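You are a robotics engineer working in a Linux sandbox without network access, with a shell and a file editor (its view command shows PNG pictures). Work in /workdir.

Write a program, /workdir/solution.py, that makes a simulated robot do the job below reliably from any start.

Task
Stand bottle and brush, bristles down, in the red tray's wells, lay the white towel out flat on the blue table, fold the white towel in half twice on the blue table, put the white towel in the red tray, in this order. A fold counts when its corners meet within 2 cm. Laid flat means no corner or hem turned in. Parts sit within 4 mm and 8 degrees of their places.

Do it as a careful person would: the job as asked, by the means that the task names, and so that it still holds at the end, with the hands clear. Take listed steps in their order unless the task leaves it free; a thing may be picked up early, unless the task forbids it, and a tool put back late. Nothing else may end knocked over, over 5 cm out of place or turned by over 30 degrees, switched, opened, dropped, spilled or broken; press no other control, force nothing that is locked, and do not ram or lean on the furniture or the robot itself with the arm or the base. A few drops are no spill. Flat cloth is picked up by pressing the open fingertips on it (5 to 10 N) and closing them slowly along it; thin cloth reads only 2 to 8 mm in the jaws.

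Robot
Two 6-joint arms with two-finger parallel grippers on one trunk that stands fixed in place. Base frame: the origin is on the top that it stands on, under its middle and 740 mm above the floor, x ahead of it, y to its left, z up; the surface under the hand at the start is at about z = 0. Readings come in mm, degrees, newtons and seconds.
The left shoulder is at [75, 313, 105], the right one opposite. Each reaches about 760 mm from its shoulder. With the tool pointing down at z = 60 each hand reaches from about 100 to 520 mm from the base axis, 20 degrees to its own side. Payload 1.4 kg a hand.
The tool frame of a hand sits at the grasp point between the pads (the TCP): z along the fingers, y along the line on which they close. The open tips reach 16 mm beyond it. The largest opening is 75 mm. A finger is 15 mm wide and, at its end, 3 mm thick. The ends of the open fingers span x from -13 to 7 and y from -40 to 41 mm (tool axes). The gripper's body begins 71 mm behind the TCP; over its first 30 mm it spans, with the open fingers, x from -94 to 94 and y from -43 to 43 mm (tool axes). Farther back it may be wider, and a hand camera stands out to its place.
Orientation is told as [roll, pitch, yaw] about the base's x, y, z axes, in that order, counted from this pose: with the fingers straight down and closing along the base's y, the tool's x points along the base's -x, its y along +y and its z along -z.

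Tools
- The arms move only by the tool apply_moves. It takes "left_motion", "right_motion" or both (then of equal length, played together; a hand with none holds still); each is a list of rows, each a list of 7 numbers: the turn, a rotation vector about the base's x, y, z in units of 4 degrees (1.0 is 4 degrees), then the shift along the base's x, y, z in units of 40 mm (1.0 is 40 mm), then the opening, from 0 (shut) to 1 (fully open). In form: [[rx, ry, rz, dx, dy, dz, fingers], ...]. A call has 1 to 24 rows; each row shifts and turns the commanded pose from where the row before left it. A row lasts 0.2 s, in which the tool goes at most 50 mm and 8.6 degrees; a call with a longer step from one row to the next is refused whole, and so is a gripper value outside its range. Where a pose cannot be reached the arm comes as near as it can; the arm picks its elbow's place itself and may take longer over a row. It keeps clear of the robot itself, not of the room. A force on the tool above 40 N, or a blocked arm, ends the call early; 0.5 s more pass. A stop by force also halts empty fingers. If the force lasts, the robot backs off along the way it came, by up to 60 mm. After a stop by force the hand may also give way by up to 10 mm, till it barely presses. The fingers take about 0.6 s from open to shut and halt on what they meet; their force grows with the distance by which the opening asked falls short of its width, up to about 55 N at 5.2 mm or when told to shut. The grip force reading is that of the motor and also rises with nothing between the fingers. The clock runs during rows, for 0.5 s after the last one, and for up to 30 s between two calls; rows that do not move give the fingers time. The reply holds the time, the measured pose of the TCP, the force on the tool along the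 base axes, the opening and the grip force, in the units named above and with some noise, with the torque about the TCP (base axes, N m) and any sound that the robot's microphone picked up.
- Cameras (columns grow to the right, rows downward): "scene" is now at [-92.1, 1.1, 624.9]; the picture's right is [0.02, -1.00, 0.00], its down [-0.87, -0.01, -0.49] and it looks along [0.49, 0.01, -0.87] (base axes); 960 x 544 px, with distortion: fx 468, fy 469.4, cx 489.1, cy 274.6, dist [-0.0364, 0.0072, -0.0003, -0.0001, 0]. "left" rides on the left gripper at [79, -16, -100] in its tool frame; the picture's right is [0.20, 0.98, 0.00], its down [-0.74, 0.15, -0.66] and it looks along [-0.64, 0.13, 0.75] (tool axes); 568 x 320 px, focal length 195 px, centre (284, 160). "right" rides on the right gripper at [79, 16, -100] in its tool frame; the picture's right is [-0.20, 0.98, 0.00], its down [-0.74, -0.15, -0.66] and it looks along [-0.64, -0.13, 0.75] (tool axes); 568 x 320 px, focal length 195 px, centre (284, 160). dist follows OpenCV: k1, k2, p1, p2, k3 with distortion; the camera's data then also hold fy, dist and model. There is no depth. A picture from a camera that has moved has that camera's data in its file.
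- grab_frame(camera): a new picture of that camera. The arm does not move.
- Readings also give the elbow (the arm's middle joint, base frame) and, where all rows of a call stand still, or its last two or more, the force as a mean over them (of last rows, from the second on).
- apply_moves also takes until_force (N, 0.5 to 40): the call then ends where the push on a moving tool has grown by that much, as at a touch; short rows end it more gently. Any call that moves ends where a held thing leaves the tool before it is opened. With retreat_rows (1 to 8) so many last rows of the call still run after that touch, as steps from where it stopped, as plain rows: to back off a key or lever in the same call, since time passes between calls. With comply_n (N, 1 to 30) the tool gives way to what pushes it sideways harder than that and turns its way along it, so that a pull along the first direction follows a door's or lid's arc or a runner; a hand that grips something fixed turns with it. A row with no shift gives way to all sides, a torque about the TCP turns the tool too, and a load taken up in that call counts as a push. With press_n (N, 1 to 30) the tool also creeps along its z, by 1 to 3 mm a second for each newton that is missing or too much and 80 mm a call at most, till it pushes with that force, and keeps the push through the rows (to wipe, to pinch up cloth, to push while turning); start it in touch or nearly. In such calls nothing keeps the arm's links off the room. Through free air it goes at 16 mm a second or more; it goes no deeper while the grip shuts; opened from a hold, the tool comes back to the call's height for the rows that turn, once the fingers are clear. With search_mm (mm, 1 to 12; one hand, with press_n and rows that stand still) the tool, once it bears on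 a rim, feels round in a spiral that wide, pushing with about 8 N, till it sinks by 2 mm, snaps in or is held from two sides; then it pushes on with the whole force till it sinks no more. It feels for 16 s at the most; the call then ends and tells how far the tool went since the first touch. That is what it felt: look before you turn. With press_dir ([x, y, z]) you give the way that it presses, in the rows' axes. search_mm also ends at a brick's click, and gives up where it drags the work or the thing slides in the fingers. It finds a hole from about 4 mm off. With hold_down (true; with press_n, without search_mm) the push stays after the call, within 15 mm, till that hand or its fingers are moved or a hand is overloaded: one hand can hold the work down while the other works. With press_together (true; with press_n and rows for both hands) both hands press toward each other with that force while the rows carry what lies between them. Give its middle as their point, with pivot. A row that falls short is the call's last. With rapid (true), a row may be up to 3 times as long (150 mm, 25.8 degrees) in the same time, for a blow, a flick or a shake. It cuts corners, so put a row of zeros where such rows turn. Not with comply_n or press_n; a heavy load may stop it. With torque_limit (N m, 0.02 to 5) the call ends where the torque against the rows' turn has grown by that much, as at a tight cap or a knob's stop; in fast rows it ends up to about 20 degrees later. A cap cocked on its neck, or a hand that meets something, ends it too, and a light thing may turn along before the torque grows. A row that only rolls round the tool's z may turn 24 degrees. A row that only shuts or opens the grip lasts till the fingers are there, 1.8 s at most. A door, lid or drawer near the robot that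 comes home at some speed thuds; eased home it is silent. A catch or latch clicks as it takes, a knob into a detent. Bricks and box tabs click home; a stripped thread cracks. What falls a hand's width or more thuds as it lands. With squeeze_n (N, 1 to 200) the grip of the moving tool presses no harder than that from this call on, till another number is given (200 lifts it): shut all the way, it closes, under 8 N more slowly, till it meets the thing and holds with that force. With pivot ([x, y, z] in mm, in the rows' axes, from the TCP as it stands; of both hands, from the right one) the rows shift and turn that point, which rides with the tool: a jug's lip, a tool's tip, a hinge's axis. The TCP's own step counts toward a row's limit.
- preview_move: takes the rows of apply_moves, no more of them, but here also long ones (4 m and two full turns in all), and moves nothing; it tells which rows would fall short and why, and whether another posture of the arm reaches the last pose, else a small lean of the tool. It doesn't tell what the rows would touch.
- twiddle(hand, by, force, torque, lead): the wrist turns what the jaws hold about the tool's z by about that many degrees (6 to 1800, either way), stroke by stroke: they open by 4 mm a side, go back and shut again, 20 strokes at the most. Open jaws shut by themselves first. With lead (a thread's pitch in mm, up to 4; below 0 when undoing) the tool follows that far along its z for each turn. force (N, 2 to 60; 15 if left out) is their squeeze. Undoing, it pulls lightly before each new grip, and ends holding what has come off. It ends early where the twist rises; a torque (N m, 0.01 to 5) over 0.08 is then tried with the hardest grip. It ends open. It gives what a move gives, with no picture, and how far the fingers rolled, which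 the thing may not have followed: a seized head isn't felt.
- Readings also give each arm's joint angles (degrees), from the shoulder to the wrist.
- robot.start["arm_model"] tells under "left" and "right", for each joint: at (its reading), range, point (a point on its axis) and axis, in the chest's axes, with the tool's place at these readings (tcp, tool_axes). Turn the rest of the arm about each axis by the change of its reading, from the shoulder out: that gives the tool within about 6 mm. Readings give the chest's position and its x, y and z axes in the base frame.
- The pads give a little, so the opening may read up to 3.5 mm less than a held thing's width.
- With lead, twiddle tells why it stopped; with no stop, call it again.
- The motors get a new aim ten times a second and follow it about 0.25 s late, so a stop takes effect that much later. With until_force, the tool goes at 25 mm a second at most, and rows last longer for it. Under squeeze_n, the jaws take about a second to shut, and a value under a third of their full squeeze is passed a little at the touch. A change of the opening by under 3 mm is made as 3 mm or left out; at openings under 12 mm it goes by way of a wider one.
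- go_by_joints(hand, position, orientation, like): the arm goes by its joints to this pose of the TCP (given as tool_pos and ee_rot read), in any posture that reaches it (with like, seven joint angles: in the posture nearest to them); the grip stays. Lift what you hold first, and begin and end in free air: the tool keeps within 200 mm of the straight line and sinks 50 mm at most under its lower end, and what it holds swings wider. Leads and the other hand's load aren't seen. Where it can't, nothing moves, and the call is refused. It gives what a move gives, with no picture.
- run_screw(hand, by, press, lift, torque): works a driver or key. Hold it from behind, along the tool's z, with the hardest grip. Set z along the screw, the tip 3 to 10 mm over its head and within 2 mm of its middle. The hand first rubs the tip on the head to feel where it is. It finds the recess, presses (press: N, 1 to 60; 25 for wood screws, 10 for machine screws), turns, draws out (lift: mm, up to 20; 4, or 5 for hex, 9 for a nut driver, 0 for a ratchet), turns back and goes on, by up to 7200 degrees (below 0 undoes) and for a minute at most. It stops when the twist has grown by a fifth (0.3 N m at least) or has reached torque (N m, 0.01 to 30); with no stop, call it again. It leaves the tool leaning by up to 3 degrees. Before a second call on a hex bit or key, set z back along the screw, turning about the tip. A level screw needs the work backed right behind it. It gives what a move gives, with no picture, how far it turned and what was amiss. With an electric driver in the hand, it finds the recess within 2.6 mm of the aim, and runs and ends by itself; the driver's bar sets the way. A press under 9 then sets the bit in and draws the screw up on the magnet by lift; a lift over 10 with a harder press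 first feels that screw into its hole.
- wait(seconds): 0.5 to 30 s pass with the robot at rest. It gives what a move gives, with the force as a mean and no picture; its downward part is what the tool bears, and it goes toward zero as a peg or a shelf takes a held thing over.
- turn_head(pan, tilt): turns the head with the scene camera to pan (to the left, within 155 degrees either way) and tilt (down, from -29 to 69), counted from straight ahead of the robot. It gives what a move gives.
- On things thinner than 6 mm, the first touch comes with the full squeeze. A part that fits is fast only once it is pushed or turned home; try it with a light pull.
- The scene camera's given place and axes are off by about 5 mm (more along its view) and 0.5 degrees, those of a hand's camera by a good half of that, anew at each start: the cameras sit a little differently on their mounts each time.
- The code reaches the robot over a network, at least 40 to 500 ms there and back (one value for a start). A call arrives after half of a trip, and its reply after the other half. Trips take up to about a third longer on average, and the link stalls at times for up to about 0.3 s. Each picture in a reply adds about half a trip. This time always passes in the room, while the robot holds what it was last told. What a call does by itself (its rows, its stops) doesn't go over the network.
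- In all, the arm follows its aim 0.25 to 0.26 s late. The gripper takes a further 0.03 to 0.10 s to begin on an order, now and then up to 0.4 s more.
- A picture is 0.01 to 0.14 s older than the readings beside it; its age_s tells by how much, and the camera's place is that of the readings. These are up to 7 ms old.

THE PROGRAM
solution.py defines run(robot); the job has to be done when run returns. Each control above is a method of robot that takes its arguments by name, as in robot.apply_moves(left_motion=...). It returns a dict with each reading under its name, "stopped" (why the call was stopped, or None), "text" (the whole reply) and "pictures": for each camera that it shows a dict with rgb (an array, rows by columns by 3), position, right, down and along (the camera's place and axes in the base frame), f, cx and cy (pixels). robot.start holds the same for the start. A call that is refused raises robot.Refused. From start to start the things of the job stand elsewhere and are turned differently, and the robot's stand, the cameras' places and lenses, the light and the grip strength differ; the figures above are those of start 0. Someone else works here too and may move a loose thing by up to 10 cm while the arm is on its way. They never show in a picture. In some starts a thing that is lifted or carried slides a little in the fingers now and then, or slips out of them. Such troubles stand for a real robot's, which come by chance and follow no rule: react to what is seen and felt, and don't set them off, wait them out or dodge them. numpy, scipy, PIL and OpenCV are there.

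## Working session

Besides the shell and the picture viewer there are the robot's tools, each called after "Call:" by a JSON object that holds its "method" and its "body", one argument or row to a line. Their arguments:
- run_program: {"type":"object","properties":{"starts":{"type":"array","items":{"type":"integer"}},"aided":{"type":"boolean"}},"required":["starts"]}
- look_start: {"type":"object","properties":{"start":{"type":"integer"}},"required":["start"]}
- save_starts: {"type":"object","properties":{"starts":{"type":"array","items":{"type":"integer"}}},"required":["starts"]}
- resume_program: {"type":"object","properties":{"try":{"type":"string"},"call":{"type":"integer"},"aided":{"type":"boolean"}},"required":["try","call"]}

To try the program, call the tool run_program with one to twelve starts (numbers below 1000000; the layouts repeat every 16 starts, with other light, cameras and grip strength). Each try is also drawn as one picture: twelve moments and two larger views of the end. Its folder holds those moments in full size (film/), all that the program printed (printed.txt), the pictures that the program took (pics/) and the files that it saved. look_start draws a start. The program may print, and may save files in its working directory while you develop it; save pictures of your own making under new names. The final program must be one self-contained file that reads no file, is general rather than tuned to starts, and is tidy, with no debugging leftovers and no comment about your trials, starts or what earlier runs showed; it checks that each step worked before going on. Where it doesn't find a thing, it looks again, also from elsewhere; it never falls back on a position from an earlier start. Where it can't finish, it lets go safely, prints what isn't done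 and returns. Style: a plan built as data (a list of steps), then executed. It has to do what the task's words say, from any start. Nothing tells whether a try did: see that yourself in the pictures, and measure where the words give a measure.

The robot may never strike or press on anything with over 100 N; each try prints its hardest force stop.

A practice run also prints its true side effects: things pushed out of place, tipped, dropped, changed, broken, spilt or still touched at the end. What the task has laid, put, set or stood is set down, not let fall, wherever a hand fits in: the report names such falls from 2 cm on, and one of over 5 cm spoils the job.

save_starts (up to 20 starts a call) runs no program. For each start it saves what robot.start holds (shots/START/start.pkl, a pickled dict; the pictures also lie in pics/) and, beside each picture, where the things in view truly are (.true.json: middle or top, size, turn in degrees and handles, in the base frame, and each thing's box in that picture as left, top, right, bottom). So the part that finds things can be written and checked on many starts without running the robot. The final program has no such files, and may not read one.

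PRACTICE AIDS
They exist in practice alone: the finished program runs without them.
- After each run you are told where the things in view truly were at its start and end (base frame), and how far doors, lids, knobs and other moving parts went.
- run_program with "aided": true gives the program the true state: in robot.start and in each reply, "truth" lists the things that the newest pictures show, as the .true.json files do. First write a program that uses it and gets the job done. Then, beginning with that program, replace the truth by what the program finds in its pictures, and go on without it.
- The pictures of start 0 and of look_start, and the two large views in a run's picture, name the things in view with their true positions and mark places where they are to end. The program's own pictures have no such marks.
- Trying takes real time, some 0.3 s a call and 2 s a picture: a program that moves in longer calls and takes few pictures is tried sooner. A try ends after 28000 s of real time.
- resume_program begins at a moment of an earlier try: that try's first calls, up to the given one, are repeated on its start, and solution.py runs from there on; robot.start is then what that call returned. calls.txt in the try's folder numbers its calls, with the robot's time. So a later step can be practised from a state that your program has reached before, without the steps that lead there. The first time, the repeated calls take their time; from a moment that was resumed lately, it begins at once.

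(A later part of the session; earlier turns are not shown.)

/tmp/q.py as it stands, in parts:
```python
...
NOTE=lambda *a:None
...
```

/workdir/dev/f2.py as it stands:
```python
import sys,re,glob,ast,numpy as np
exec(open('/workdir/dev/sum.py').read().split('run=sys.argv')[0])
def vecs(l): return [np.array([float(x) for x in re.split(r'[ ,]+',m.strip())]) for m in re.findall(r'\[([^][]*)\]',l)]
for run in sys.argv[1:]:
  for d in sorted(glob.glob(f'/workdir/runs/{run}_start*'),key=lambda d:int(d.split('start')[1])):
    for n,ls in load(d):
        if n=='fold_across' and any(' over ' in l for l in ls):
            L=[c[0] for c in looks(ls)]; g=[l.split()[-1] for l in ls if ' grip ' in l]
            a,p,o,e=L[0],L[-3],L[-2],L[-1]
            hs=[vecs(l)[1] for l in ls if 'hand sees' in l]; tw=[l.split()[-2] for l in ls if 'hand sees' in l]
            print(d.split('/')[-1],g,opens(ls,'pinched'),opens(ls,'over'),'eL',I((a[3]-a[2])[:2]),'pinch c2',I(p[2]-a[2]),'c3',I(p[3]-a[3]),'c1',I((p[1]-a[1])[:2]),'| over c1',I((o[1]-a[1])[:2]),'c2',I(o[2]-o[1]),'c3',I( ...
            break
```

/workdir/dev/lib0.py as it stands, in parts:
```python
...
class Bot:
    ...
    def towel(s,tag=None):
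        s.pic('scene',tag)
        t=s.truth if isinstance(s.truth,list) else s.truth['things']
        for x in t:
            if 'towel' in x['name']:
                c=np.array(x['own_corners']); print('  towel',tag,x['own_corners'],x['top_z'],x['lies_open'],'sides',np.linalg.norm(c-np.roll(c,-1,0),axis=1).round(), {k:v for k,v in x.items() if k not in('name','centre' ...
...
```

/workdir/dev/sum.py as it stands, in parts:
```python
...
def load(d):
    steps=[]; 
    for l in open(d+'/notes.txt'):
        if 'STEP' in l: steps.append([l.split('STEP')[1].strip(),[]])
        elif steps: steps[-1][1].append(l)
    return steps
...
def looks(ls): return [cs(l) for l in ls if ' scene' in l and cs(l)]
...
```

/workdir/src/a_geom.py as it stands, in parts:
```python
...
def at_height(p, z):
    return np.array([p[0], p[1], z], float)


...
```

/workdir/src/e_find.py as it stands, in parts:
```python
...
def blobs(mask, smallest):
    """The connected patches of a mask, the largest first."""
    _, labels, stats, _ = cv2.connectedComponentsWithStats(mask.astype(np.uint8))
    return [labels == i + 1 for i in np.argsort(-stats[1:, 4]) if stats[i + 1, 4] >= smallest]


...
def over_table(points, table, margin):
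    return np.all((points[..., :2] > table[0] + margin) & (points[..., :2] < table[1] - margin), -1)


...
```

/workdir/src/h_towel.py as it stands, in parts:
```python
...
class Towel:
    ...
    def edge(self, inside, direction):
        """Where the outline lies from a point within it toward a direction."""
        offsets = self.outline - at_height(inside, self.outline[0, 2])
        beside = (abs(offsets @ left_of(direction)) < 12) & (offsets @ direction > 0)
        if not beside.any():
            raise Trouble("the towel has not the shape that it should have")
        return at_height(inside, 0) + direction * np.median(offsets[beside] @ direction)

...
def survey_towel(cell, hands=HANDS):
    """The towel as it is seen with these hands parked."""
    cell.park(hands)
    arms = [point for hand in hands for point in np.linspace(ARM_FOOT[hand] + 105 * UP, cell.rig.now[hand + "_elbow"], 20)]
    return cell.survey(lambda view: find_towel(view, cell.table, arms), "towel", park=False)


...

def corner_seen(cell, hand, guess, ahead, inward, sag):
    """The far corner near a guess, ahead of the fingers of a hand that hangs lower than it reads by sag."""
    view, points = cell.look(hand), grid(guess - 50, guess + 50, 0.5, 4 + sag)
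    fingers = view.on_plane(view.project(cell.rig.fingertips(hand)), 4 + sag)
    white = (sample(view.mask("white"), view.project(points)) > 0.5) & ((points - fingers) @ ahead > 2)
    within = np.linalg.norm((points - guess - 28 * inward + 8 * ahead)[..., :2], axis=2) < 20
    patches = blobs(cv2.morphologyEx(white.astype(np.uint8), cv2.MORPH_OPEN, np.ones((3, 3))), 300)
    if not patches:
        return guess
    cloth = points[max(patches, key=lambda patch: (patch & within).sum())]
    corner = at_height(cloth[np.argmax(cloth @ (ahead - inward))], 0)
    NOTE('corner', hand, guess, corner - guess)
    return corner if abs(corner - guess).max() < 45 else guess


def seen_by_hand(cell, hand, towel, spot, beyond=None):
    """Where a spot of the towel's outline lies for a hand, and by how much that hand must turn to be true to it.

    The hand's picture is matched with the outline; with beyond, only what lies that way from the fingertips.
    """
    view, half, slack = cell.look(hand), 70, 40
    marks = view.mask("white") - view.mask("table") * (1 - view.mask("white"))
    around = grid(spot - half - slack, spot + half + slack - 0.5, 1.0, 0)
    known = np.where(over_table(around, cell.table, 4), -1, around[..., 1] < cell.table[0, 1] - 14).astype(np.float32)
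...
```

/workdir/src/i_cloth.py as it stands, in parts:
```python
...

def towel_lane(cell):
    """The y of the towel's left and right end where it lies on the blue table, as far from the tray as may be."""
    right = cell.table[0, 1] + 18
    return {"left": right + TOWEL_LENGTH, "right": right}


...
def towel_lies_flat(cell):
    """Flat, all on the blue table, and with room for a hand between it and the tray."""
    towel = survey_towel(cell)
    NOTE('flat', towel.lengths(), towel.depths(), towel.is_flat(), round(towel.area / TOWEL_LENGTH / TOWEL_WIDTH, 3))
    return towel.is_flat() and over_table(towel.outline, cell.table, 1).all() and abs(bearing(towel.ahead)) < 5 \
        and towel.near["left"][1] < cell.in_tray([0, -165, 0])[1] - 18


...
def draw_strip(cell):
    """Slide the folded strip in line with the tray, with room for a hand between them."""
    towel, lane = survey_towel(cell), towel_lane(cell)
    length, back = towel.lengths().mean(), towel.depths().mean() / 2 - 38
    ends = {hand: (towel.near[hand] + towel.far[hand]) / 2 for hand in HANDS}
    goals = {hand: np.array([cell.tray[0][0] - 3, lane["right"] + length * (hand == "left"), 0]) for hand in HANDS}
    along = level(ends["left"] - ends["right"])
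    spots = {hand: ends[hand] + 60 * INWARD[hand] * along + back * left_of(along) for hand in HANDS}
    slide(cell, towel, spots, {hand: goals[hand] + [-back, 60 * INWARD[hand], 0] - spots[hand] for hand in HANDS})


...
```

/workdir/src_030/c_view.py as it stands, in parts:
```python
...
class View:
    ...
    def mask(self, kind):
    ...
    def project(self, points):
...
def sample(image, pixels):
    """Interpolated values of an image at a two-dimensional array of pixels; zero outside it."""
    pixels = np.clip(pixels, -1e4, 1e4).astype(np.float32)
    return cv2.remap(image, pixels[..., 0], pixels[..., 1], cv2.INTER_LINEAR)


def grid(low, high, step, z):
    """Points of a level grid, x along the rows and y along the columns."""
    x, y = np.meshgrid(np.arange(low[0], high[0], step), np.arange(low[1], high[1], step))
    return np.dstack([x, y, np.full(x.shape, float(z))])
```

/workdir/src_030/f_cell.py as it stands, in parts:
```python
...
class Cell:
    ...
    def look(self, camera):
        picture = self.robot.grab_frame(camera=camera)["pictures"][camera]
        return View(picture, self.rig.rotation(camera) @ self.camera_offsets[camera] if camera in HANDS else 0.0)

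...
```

View /tmp/a.png

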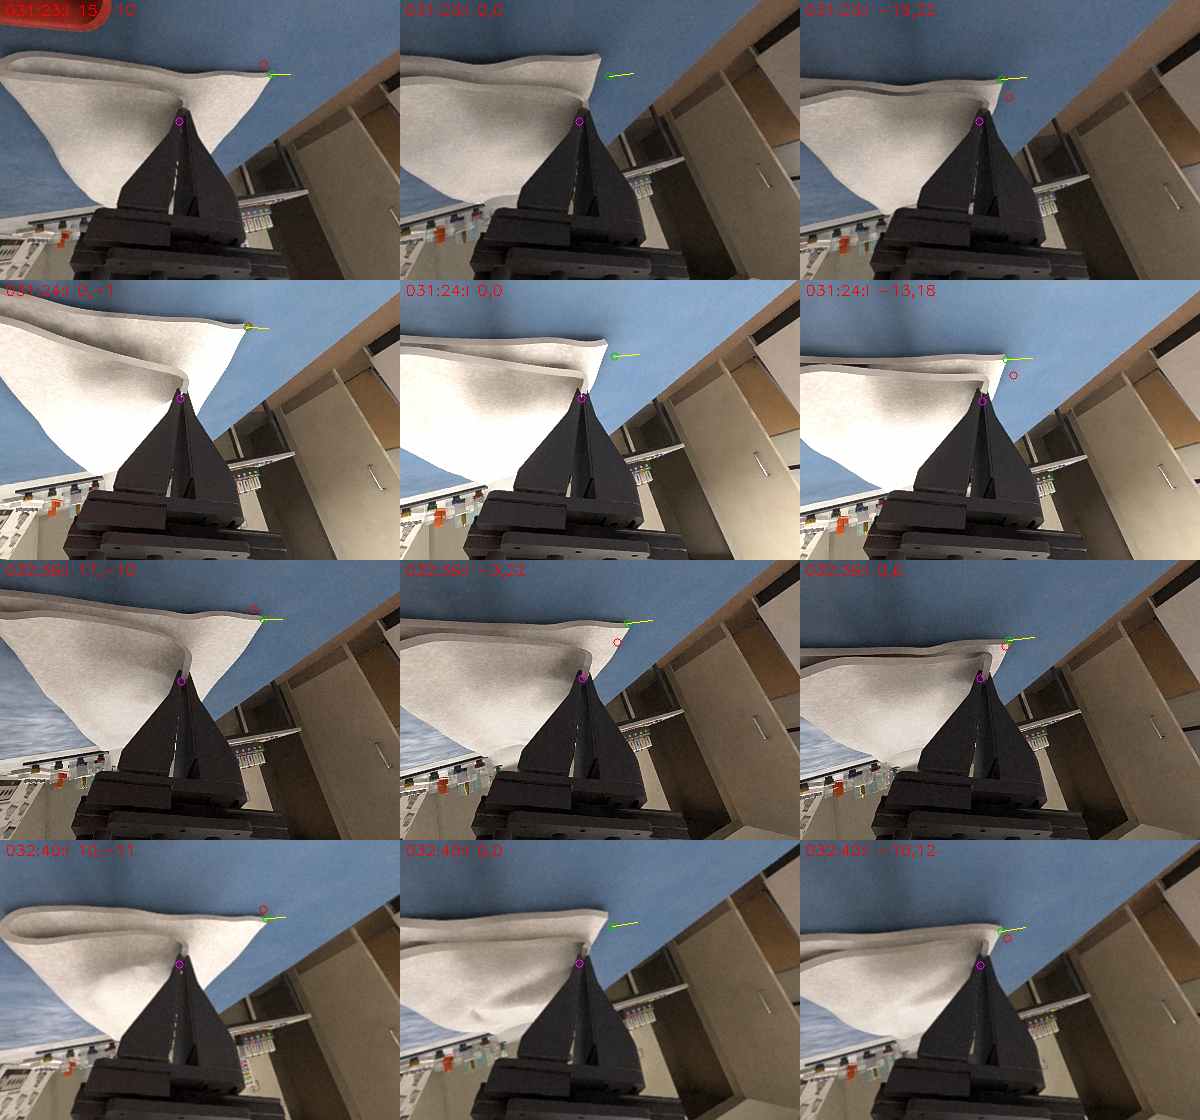

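```bash
cd /workdir && python3 /tmp/q2.py 030:7:r 031:18:r 032:40:r
```

```text
(no output)
```

View /tmp/a.png

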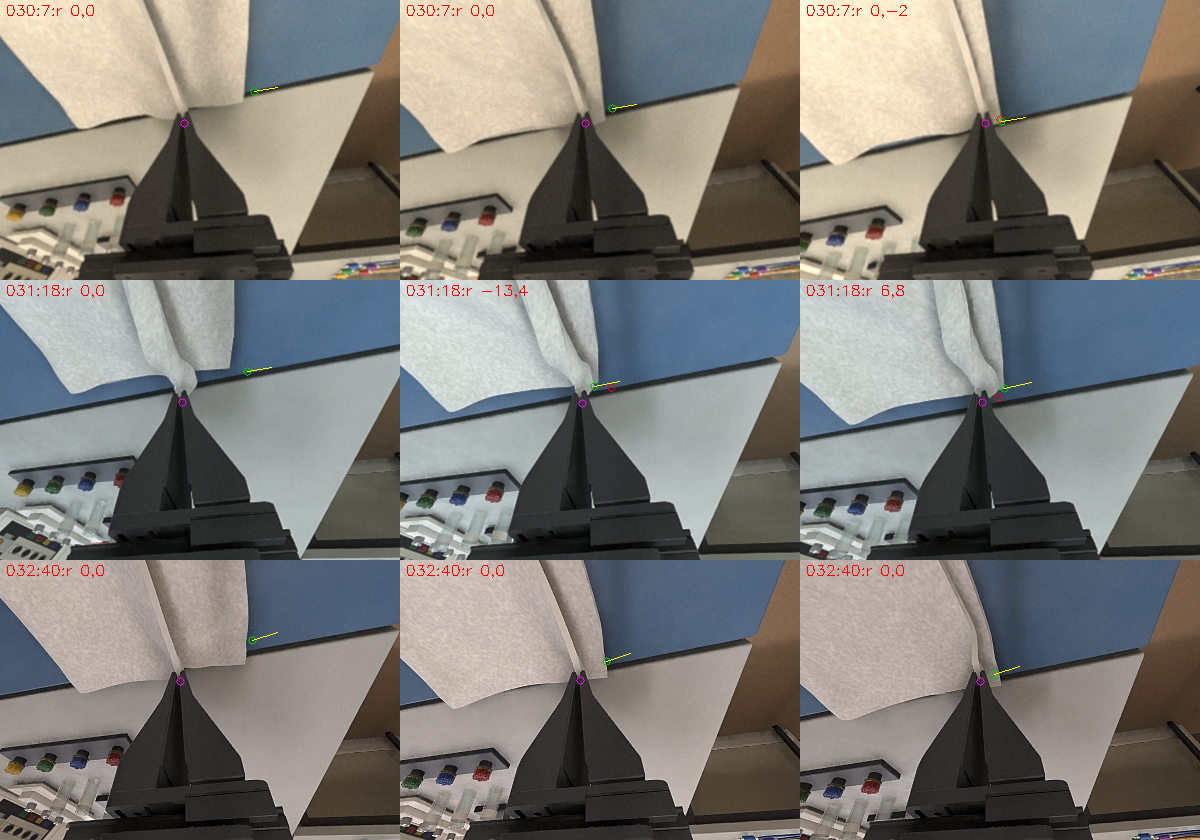

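```bash
cd /workdir && cat > /tmp/q3.py <<'E'
exec(open('/workdir/dev/f2.py').read().split('for run in')[0])
OFF={5:-50,11:-50,7:-100,8:-100,14:50,15:100}
for run in sys.argv[1:]:
  for d in sorted(glob.glob(f'/workdir/runs/{run}_start*'),key=lambda d:int(d.split('start')[1])):
    s=int(d.split('start')[1]); e=-450+OFF.get(s%16,0)
    for n,ls in load(d):
        if n=='fold_away' and any(' over ' in l for l in ls):
            L=[c[0] for c in looks(ls)]; a=L[0]; o=L[-2]
            order=np.argsort(a[:,0]); near=sorted(order[:2],key=lambda i:-a[i,1]); far=sorted(order[2:],key=lambda i:-a[i,1])
            print(run,s,OFF.get(s%16,0),'nR',int(a[near[1],1]-e),'fR',int(a[far[1],1]-e),'->',int(o[far[1],1]-e),'| tray gap nL',int(e+485-a[near[0],1]),'fL',int(e+485-a[far[0],1]),'->',int(e+485-o[far[0],1]),'| dx fR',int(o[far[1],0]-a[far[1],0]),'fL',int(o[far[0],0]-a[far[0],0]))
            break
E
python3 /tmp/q3.py 031 032
```

```text
031 16 0 nR -25 fR 3 -> -3 | tray gap nL 90 fL 71 -> 69 | dx fR -28 fL -33
031 17 0 nR 19 fR 16 -> 9 | tray gap nL 45 fL 49 -> 55 | dx fR -24 fL -24
031 18 0 nR 9 fR 5 -> 5 | tray gap nL 57 fL 64 -> 65 | dx fR -10 fL -13
031 19 0 nR 26 fR 38 -> 31 | tray gap nL 37 fL 35 -> 38 | dx fR -65 fL -57
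031 20 0 nR 10 fR 9 -> -1 | tray gap nL 56 fL 59 -> 68 | dx fR -5 fL -24
031 21 -50 nR 18 fR 10 -> 4 | tray gap nL 46 fL 59 -> 62 | dx fR -58 fL -45
031 22 0 nR 16 fR 7 -> -2 | tray gap nL 49 fL 59 -> 68 | dx fR -2 fL -13
031 23 -100 nR 27 fR 30 -> 20 | tray gap nL 37 fL 41 -> 44 | dx fR -37 fL -28
031 24 -100 nR 12 fR 11 -> 18 | tray gap nL 52 fL 53 -> 45 | dx fR -10 fL -23
031 25 0 nR 2 fR 20 -> 5 | tray gap nL 62 fL 64 -> 58 | dx fR -42 fL -30
031 30 50 nR 28 fR 23 -> 20 | tray gap nL 36 fL 55 -> 46 | dx fR -47 fL -43
031 31 100 nR 1 fR 9 -> 0 | tray gap nL 67 fL 70 -> 65 | dx fR -85 fL -73
032 32 0 nR 16 fR 9 -> 4 | tray gap nL 53 fL 57 -> 62 | dx fR -15 fL -15
032 34 0 nR 25 fR 1 -> 3 | tray gap nL 49 fL 64 -> 64 | dx fR -9 fL -12
032 35 0 nR 22 fR 8 -> 6 | tray gap nL 44 fL 55 -> 58 | dx fR -14 fL -16
032 37 -50 nR 12 fR 10 -> 5 | tray gap nL 57 fL 56 -> 61 | dx fR -14 fL -16
032 38 0 nR 13 fR 7 -> 15 | tray gap nL 55 fL 56 -> 48 | dx fR -15 fL -30
032 39 -100 nR 5 fR 3 -> -3 | tray gap nL 66 fL 59 -> 67 | dx fR -23 fL 4
032 40 -100 nR -8 fR -3 -> -14 | tray gap nL 72 fL 75 -> 80 | dx fR -37 fL -45
032 41 0 nR 10 fR 2 -> -4 | tray gap nL 58 fL 61 -> 69 | dx fR -40 fL -25
032 46 50 nR 20 fR 8 -> 5 | tray gap nL 48 fL 55 -> 58 | dx fR -15 fL -17
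032 47 100 nR 18 fR 9 -> 8 | tray gap nL 53 fL 56 -> 57 | dx fR -6 fL -19
```

```bash
cd /workdir && python3 - <<'E'
import re
p='src/h_towel.py'; s=open(p).read()
a=s.index('def corner_seen'); b=s.index('def seen_by_hand')
s=s[:a]+'''def corner_seen(cell, hand, guess, ahead, inward, sag):
    """The end of the far hem near a guess, for a hand that hangs lower than it reads by sag."""
    view, points = cell.look(hand), grid(guess - 50, guess + 50, 0.5, 4 + sag)
    white = view.mask("white")
    hem = sample(white, view.project(points)) * sample(view.mask("table") * (1 - white), view.project(points + 6 * ahead))
    patches = blobs(cv2.morphologyEx((hem > 0.5).astype(np.uint8), cv2.MORPH_OPEN, np.ones((3, 3))), 150)
    if not patches:
        return guess
    corner = at_height(points[patches[0]][np.argmax(points[patches[0]] @ (ahead - inward))], 0)
    NOTE('corner', hand, guess, corner - guess)
    return corner if abs(corner - guess).max() < 45 else guess


'''+s[b:]
open(p,'w').write(s)
E
grep -n "def blobs" -A10 src/*.py; grep -n "def over_table" -A6 src/*.py; python3 /tmp/q.py
```

```text
src/e_find.py:8:def blobs(mask, smallest):
src/e_find.py-9-    """The connected patches of a mask, the largest first."""
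src/e_find.py-10-    _, labels, stats, _ = cv2.connectedComponentsWithStats(mask.astype(np.uint8))
src/e_find.py-11-    return [labels == i + 1 for i in np.argsort(-stats[1:, 4]) if stats[i + 1, 4] >= smallest]
src/e_find.py-12-
src/e_find.py-13-
src/e_find.py-14-def camera_offset(view, position, rotation, opening):
src/e_find.py-15-    """How far a hand's camera is from its given place (tool axes), judged by where it sees the fingers."""
src/e_find.py-16-    fingers = Solid(*([(FINGER + [0, opening / 2, 0]) * [1, side, 1]] for side in (1, -1)))
src/e_find.py-17-    seen, _, confirmed = fit_shape(view, fingers, position, rotation, position, [0.01] * 3 + [3] * 3)
src/e_find.py-18-    return rotation.T @ (position - seen) if confirmed > 0.2 else np.zeros(3)
src/e_find.py:43:def over_table(points, table, margin):
src/e_find.py-44-    return np.all((points[..., :2] > table[0] + margin) & (points[..., :2] < table[1] - margin), -1)
src/e_find.py-45-
src/e_find.py-46-
src/e_find.py-47-def find_tray(view):
src/e_find.py-48-    """The tray's place and its turn about the upright, from the scene camera."""
src/e_find.py-49-    fits = []
030 2 left -11,7 1,0 6,0 old -13,10 2,-2 resid 1,0 0,2
030 3 left 11,6 4,-4 2,2 old 11,6 4,-4 resid 4,-4 -4,4
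030 7 right -9,1 1,-2 8,2 old 50,-50 50,-50 resid 0,-2 2,-6
030 9 left -5,-7 0,0 0,2 old -6,-6 -1,2 resid 0,0 -4,2
031 18 right -15,7 2,-4 6,8 old 50,-50 -13,4 resid -5,-2 3,4
031 23 right -14,-17 0,-2 -2,-6 old -14,-16 0,-3 resid 0,-2 -2,-6
032 39 left 17,-10 -3,22 -1,8 old 14,-7 0,18 resid -27,24 1,8
032 40 right -6,-8 5,4 4,0 old 50,-50 50,-50 resid -2,2 -2,-2
032 47 left -11,3 -2,0 0,0 old -11,3 -2,0 resid -2,0 1,0
64
```

```bash
cd /workdir && python3 - <<'E'
p='src/i_cloth.py'; s=open(p).read()
s=s.replace('''def towel_lane(cell):
    """The y of the towel's left and right end where it lies on the blue table, as far from the tray as may be."""
    right = cell.table[0, 1] + 18''','''def towel_lane(cell, margin=23):
    """The y of the towel's left and right end where it lies between the tray and the blue table's right edge."""
    right = cell.table[0, 1] + margin''')
s=s.replace('towel, lane = survey_towel(cell), towel_lane(cell)\n    length, back','towel, lane = survey_towel(cell), towel_lane(cell, 18)\n    length, back')
s=s.replace('over_table(towel.outline, cell.table, 1).all() and abs','over_table(towel.outline, cell.table, 3).all() and abs')
open(p,'w').write(s)
E
cat src/e_find.py | sed -n 19,76p; bash dev/mk.sh p4; cp -r src src_036
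```

```text
def find_table(view):
    """The blue table's corners with the least and with the greatest x and y."""
    points = grid((0, -900), (900, 900), 2.0, 0)
    patches = blobs(cv2.medianBlur(sample(view.mask("table"), view.project(points)), 5) > 0.5, 20000)
    if not patches:
        return None
    top = patches[0]
    far = np.percentile([points[0, row, 0].max() for row in top if row.any()], 60)
    sides = np.percentile([points[column, 0, 1][[0, -1]] for column in top.T if column.any()], [15, 85], axis=0)
    return np.array([[0.0, sides[0, 0]], [far, sides[1, 1]]])


def table_area(view, table, margin):
    """The part of a picture that has the blue table behind it, by its colour or by its known place."""
    pixels = grid((0, 0), view.red.shape[::-1], 1, 0)[..., :2]
    area = over_table(view.on_plane(pixels, 0), table, margin).astype(np.uint8)
    patches = blobs(cv2.medianBlur(view.mask("table") * (view.red < view.blue + 0.12), 5), 2500)
    if patches:
        cv2.fillConvexPoly(area, cv2.convexHull(np.argwhere(np.any(patches, 0))[:, ::-1].astype(np.int32)), 1)
    return cv2.erode(area, np.ones((3, 3)))


def over_table(points, table, margin):
    return np.all((points[..., :2] > table[0] + margin) & (points[..., :2] < table[1] - margin), -1)


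def find_tray(view):
    """The tray's place and its turn about the upright, from the scene camera."""
    fits = []
    for patch in blobs(view.mask("red"), 1500)[:1]:
        outline = view.on_plane(np.argwhere(patch)[::3, ::-1], 22)[:, :2]
        middle, sides, angle = cv2.minAreaRect(outline.astype(np.float32))
        middle = at_height(middle, 0)
        for yaw in angle + 90 * (sides[0] > sides[1]) + np.array([0, 180]):
            fits.append(fit_shape(view, TRAY, middle, turn(UP * yaw), middle, [0.3, 0.3, 3, 12, 12, 1],
                                  (10, 8, 6, 4, 3, 2, 1.5, 1.5)))
    if not fits or max(fit[2] for fit in fits) < 0.4:
        return None
    position, rotation, _ = max(fits, key=lambda fit: fit[2])
    return at_height(position, 0), turn(UP * bearing(rotation[:, 0]))


def find_part(view, part, table, tilt_slack):
    """Foot and rotation of the bottle or the brush where it stands on the table."""
    mask = view.mask(part.colour) * table_area(view, table, 5 + 15 * tilt_slack)
    fits = []
    for patch in blobs(cv2.morphologyEx(mask.astype(np.uint8), cv2.MORPH_OPEN, np.ones((4, 4))), 16)[:3]:
        for z in part.colour_heights:
            spot = view.on_plane(np.argwhere(patch).mean(0)[::-1], z)
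            for yaw in part.yaws:
                fits.append(fit_shape(view, part.shape, at_height(spot, 0), turn(UP * yaw), at_height(spot, 90),
                                      [tilt_slack, tilt_slack, 25, 15, 15, 2]))
    fits = [fit for fit in fits if fit[2] > 0.45 and over_table(fit[0], table, 0)]
    return max(fits, key=lambda fit: fit[2]) if fits else None


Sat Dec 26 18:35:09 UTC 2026
```

```bash
cd /workdir && cat src/g_parts.py
```

```text
# ---------------------------------------------------------------- bottle and brush

# Balls (x, y, z, radius) that cover the left hand with its camera, in the tool's axes.
HAND_BALLS = np.array([[x, side * y, z, radius] for side in (1, -1) for x, y, z, radius in (
    (-3, 40, 6, 11), (-8, 44, -18, 15), (-32, 44, -24, 14), (-10, 50, -52, 19), (-45, 50, -52, 19),
    (-78, 50, -58, 17), (-20, 22, -94, 24), (-70, 22, -94, 24))] + [[90, -16, -110, 26], [45, -8, -128, 22]])
SHOULDER_BALLS = np.array([[60, 300, 60, 45], [70, 300, 115, 55]])


def part_balls(part, foot):
    return np.array([[*(foot + UP * z), radius] for z, radius in ((18, 23), (45, 21), (70, 20), (part.height - 12, 13))])


def clearance(poses, obstacles, held=None):
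    """The least gap between the left hand (and a part that it holds upright) and the obstacles along a path."""
    least = 100.0
    for (start, rotation), (end, last_rotation) in zip(poses, poses[1:]):
        for share in np.linspace(0, 1, 12):
            position = start + share * (end - start)
            turned = turn(share * turn_between(rotation, last_rotation)) @ rotation
            if not reaches("left", position, pointing(turned, position - ARM_FOOT["left"], 8)) \
                    and not reaches("left", position, turned):
                return -100.0
            balls = np.c_[HAND_BALLS[:, :3] @ turned.T + position, HAND_BALLS[:, 3]]
            if held:
                balls = np.vstack([balls, part_balls(held, position - UP * held.grip_height)])
            gaps = np.linalg.norm(balls[:, None, :3] - obstacles[:, :3], axis=2) - balls[:, 3:] - obstacles[:, 3]
            least = min(least, gaps.min(initial=least))
    return least


def carrying_path(cell, part, start, rotation, part_yaw, obstacles):
    """The clearest way from a grip to just over the part's well, and its clearance."""
    goal = cell.in_tray(part.well) + UP * (part.grip_height + 38)
    yaw = yaw_of(rotation)
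    if len(part.yaws) > 1:
        fitting = wrapped(bearing(cell.tray[1][:, 0]) - part_yaw, 180)
        spins = [fitting, fitting - 180 * np.sign(fitting)]
    else:
        spins = [bearing(goal - ARM_FOOT["left"]) + side - yaw for side in (0, 35, -35, 55, -55)]
    best = -np.inf, None, None
    for spin in spins:
        end = turn(UP * spin) @ rotation
        for rise, back, aside in ((48, 0, 0), (48, 80, 0), (48, 80, 70), (48, 80, -70), (145, 80, 0)):
            lifted = start + UP * rise
            via = lifted - back * heading(yaw) + aside * heading(yaw + 90)
            over = at_height(goal, lifted[2])
            path = [(start, rotation), (start + UP * 48, rotation), (via, rotation),
                    ((via + over) / 2, turn(UP * spin / 2) @ rotation), (over, end), (goal, end)]
            gap = clearance(path + [(goal - UP * 38, end)], obstacles, part)
            merit = min(gap, 18) - (rise + back + abs(aside)) / 60 - abs(spin) / 90
            if merit > best[0]:
                best = merit, path[1:], gap
    return best[1:]


def choose_grip(cell, part, foot, part_yaw, obstacles):
    """A hand rotation that reaches the part and its well and keeps clear of the other part."""
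    point = foot + UP * part.grip_height
    radial = bearing(point - ARM_FOOT["left"])
    best = -np.inf, None
    for aside in (0, 25, -25, 50, -50):
        upright = facing(radial + aside)
        least = next((lean for lean in range(10, 60, 3)
                      if reaches("left", point + UP * 25, pointing(upright, heading(radial + aside), lean))), None)
        for lean in (max(least, 20), least) if least else ():
            rotation = pointing(upright, heading(radial + aside), lean)
            gap = min(clearance([(point - 85 * rotation[:, 2], rotation), (point, rotation)], obstacles),
                      carrying_path(cell, part, point, rotation, part_yaw, obstacles)[1])
            if min(gap, 15) > best[0]:
                best = min(gap, 15), rotation
            if gap >= 15:
                return rotation
    if best[0] < 0:
        raise Trouble(f"no hand fits to the {part.name}")
    return best[1]


def refit_part(view, part, foot, rotation):
    """The part near where it was thought to be; it may have slid or swung a little."""
    pivot = foot + rotation[:, 2] * part.grip_height
    across = view.axes[0]
    starts = [(0 * UP, 0 * UP), (0 * UP, -9 * rotation[:, 2]), (9 * across, 0 * UP), (-9 * across, 0 * UP)]
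    fits = [fit_shape(view, part.shape, pivot + shift + turn(spin) @ (foot - pivot), turn(spin) @ rotation,
                      pivot + shift, [3, 3, 5, 3, 3, 3], (6, 4, 3, 2, 1.5, 1.5)) for spin, shift in starts]
    best = max(fits, key=lambda fit: fit[2])
    best = fits[0] if fits[0][2] > best[2] - 0.06 else best
    if best[2] < 0.35:
        raise Trouble(f"the {part.name} is not where it should be")
    return best[:2]


def refit_tray(cell, view):
    """The tray as the left hand's camera sees it."""
    position, rotation = cell.tray
    fits = [fit_shape(view, TRAY, position + shift, rotation, cell.rig.position("left"), [4, 4, 4, 8, 8, 5],
                      (14, 10, 8, 6, 4, 3, 2, 1.5, 1.5)) for shift in [0 * UP, *ring(14, 0, count=5)]]
    position, rotation, confirmed = max(fits, key=lambda fit: fit[2])
    if confirmed < 0.3:
        raise Trouble("the tray is not where it was")
    return position, rotation


def settle_quarter_turn(part, sightings):
    """The last sighting's rotation, or that turned by a quarter where all the pictures together fit it better."""
    options = [turn(UP * yaw) for yaw in ((0, 90) if len(part.yaws) > 1 else (0,))]
    scores = [sum(fit_shape(view, part.shape, foot, rotation @ option, foot + rotation[:, 2] * part.grip_height,
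                            [2, 2, 8, 3, 3, 3], (4, 3, 2, 1.5, 1.5))[2] for view, foot, rotation in sightings)
              for option in options]
    NOTE('quarter', np.round(scores, 2).tolist())
    return sightings[-1][2] @ options[int(np.argmax(scores))]


def grasp_part(cell, part, foot, rotation, obstacles):
    """Take the standing part; gives its foot and rotation in the tool's axes."""
    rig = cell.rig
    for _ in range(3):
        grip = choose_grip(cell, part, foot, bearing(rotation[:, 0]), obstacles)
        rig.travel({"left": (foot + UP * part.grip_height - 85 * grip[:, 2], grip)}, gap=FULL_OPENING)
        view = cell.look("left")
        seen = find_part(view, part, cell.table, 3.0)
        if seen is None:
            raise Trouble(f"the {part.name} is no longer there")
        moved, (foot, rotation) = span(seen[0] - foot), seen[:2]
        if moved < 30:
            break
    sightings = [(view, foot, rotation)]
    for _ in range(5):
        axis, point = rotation[:, 2], foot + rotation[:, 2] * part.grip_height
        closing = rig.rotation("left")[:, 1]
        miss = rig.rotation("left").T @ (point - rig.position("left"))
        if np.all(abs(miss) < [3.5, 1.5, 4]) and abs(closing @ axis) < 0.05:
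            break
        square = np.cross(np.cross(axis, closing), axis)
        rig.go("left", point, aligning(closing, square / np.linalg.norm(square)) @ rig.rotation("left"), pace=20)
        rig.settle({"left": point}, 1.0)
        view = cell.look("left")
        foot, rotation = refit_part(view, part, foot, rotation)
        sightings.append((view, foot, rotation))
    rig.fingers(["left"], part.grip_width + 12)
    rig.fingers(["left"], 0, rows=4, squeeze_n=35)
    rig.fingers(["left"], 0, rows=3)
    if abs(rig.opening("left") - part.grip_width) > 3:
        raise Trouble(f"the {part.name} does not sit straight in the fingers")
    foot, rotation = refit_part(cell.look("left"), part, foot, settle_quarter_turn(part, sightings))
    return rig.rotation("left").T @ (foot - rig.position("left")), rig.rotation("left").T @ rotation


def seat_part(cell, part, held):
    """Lower the held part into its well, guided by the hand's camera."""
    rig, on_rim = cell.rig, False
    for attempt in range(12):
        if rig.opening("left") < 8:
            raise Trouble(f"the {part.name} slipped from the fingers")
        view, hand, tool = cell.look("left"), rig.position("left"), rig.rotation("left")
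        origin, tray = refit_tray(cell, view)
        foot, rotation = refit_part(view, part, hand + tool @ held[0], tool @ held[1])
        height = (foot - origin) @ tray[:, 2]
        if on_rim and abs(height - part.rim) < 6:
            ray = foot - view.origin
            foot = foot + ray * (part.rim - height) / (ray @ tray[:, 2])
        held = tool.T @ (foot - hand), tool.T @ rotation

        to_base = cell.tray[1] @ tray.T
        tilt = turn_between(np.eye(3), aligning(to_base @ rotation[:, 2], UP))
        twist = -wrapped(bearing(tray.T @ rotation[:, 0]), 180) if len(part.yaws) > 1 else 0.0
        spin = tilt * (np.linalg.norm(tilt) > 6) + UP * twist * (abs(twist) > 3)
        miss = to_base @ (origin + tray @ at_height(part.well, part.rim + 4) - foot)
        NOTE('seat', part.name, attempt, on_rim, round(height, 1), miss, tilt, round(twist, 1))
        if on_rim:
            rig.lift_off(["left"], 4)
        lever = to_base @ (hand - foot)
        goal = hand + miss + turn(spin) @ lever - lever
        if spin.any():
            rig.go("left", goal, turn(spin) @ tool, pace=15)
        rig.settle({"left": goal}, 0.8)
        on_rim = not spin.any() and span(miss) < (8 if on_rim else 3.5)
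        if on_rim:
            heights = [rig.position("left")[2]]
            while len(heights) < 2 or heights[-2] - heights[-1] > 2 and len(heights) < 6:
                rig.press(["left"], 5, rows=8)
                heights.append(rig.position("left")[2])
            NOTE('sunk', np.array(heights) - heights[0])
            if heights[0] - heights[-1] > part.rim - 9:
                return
    raise Trouble(f"the {part.name} does not go into its well")


def standing_in_well(cell, view, part):
    foot = cell.in_tray(part.well)
    seen, rotation, confirmed = fit_shape(view, part.shape, foot, cell.tray[1], foot, [2, 2, 2, 3, 3, 2], (3, 2, 1.5, 1.5))
    NOTE('in well', part.name, seen - foot, round(confirmed, 2))
    return confirmed > 0.4 and np.linalg.norm(seen - foot) < 8 and rotation[2, 2] > 0.99


def stand_part(cell, name):
    rig, part = cell.rig, PARTS[name]

    def locate(view):
        found = {other.name: find_part(view, other, cell.table, 0.3) for other in PARTS.values()}
        return (found, view) if found[name] else None

    found, view = cell.survey(locate, name)
    obstacles = np.vstack([SHOULDER_BALLS] + [
        part_balls(other, found[other.name][0] if found[other.name] else cell.in_tray(other.well))
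        for other in PARTS.values() if other is not part])
    held = grasp_part(cell, part, *found[name][:2], obstacles)
    part_yaw = bearing(rig.rotation("left") @ held[1][:, 0])
    path, _ = carrying_path(cell, part, rig.position("left"), rig.rotation("left"), part_yaw, obstacles)
    if not rig.move({"left": path}, pace=30):
        raise Trouble(f"the {name} was stopped on its way")
    seat_part(cell, part, held)
    cell.tray_shift = at_height(rig.position("left") - cell.in_tray(part.well), 0)
    NOTE('tray shift', cell.tray_shift)
    rig.fingers(["left"], part.grip_width + 22, rows=2, squeeze_n=200)
    rig.go("left", rig.position("left") - 85 * rig.rotation("left")[:, 2], pace=20)


def part_stands(cell, name):
    return cell.survey(lambda view: standing_in_well(cell, view, PARTS[name]), "tray")
```

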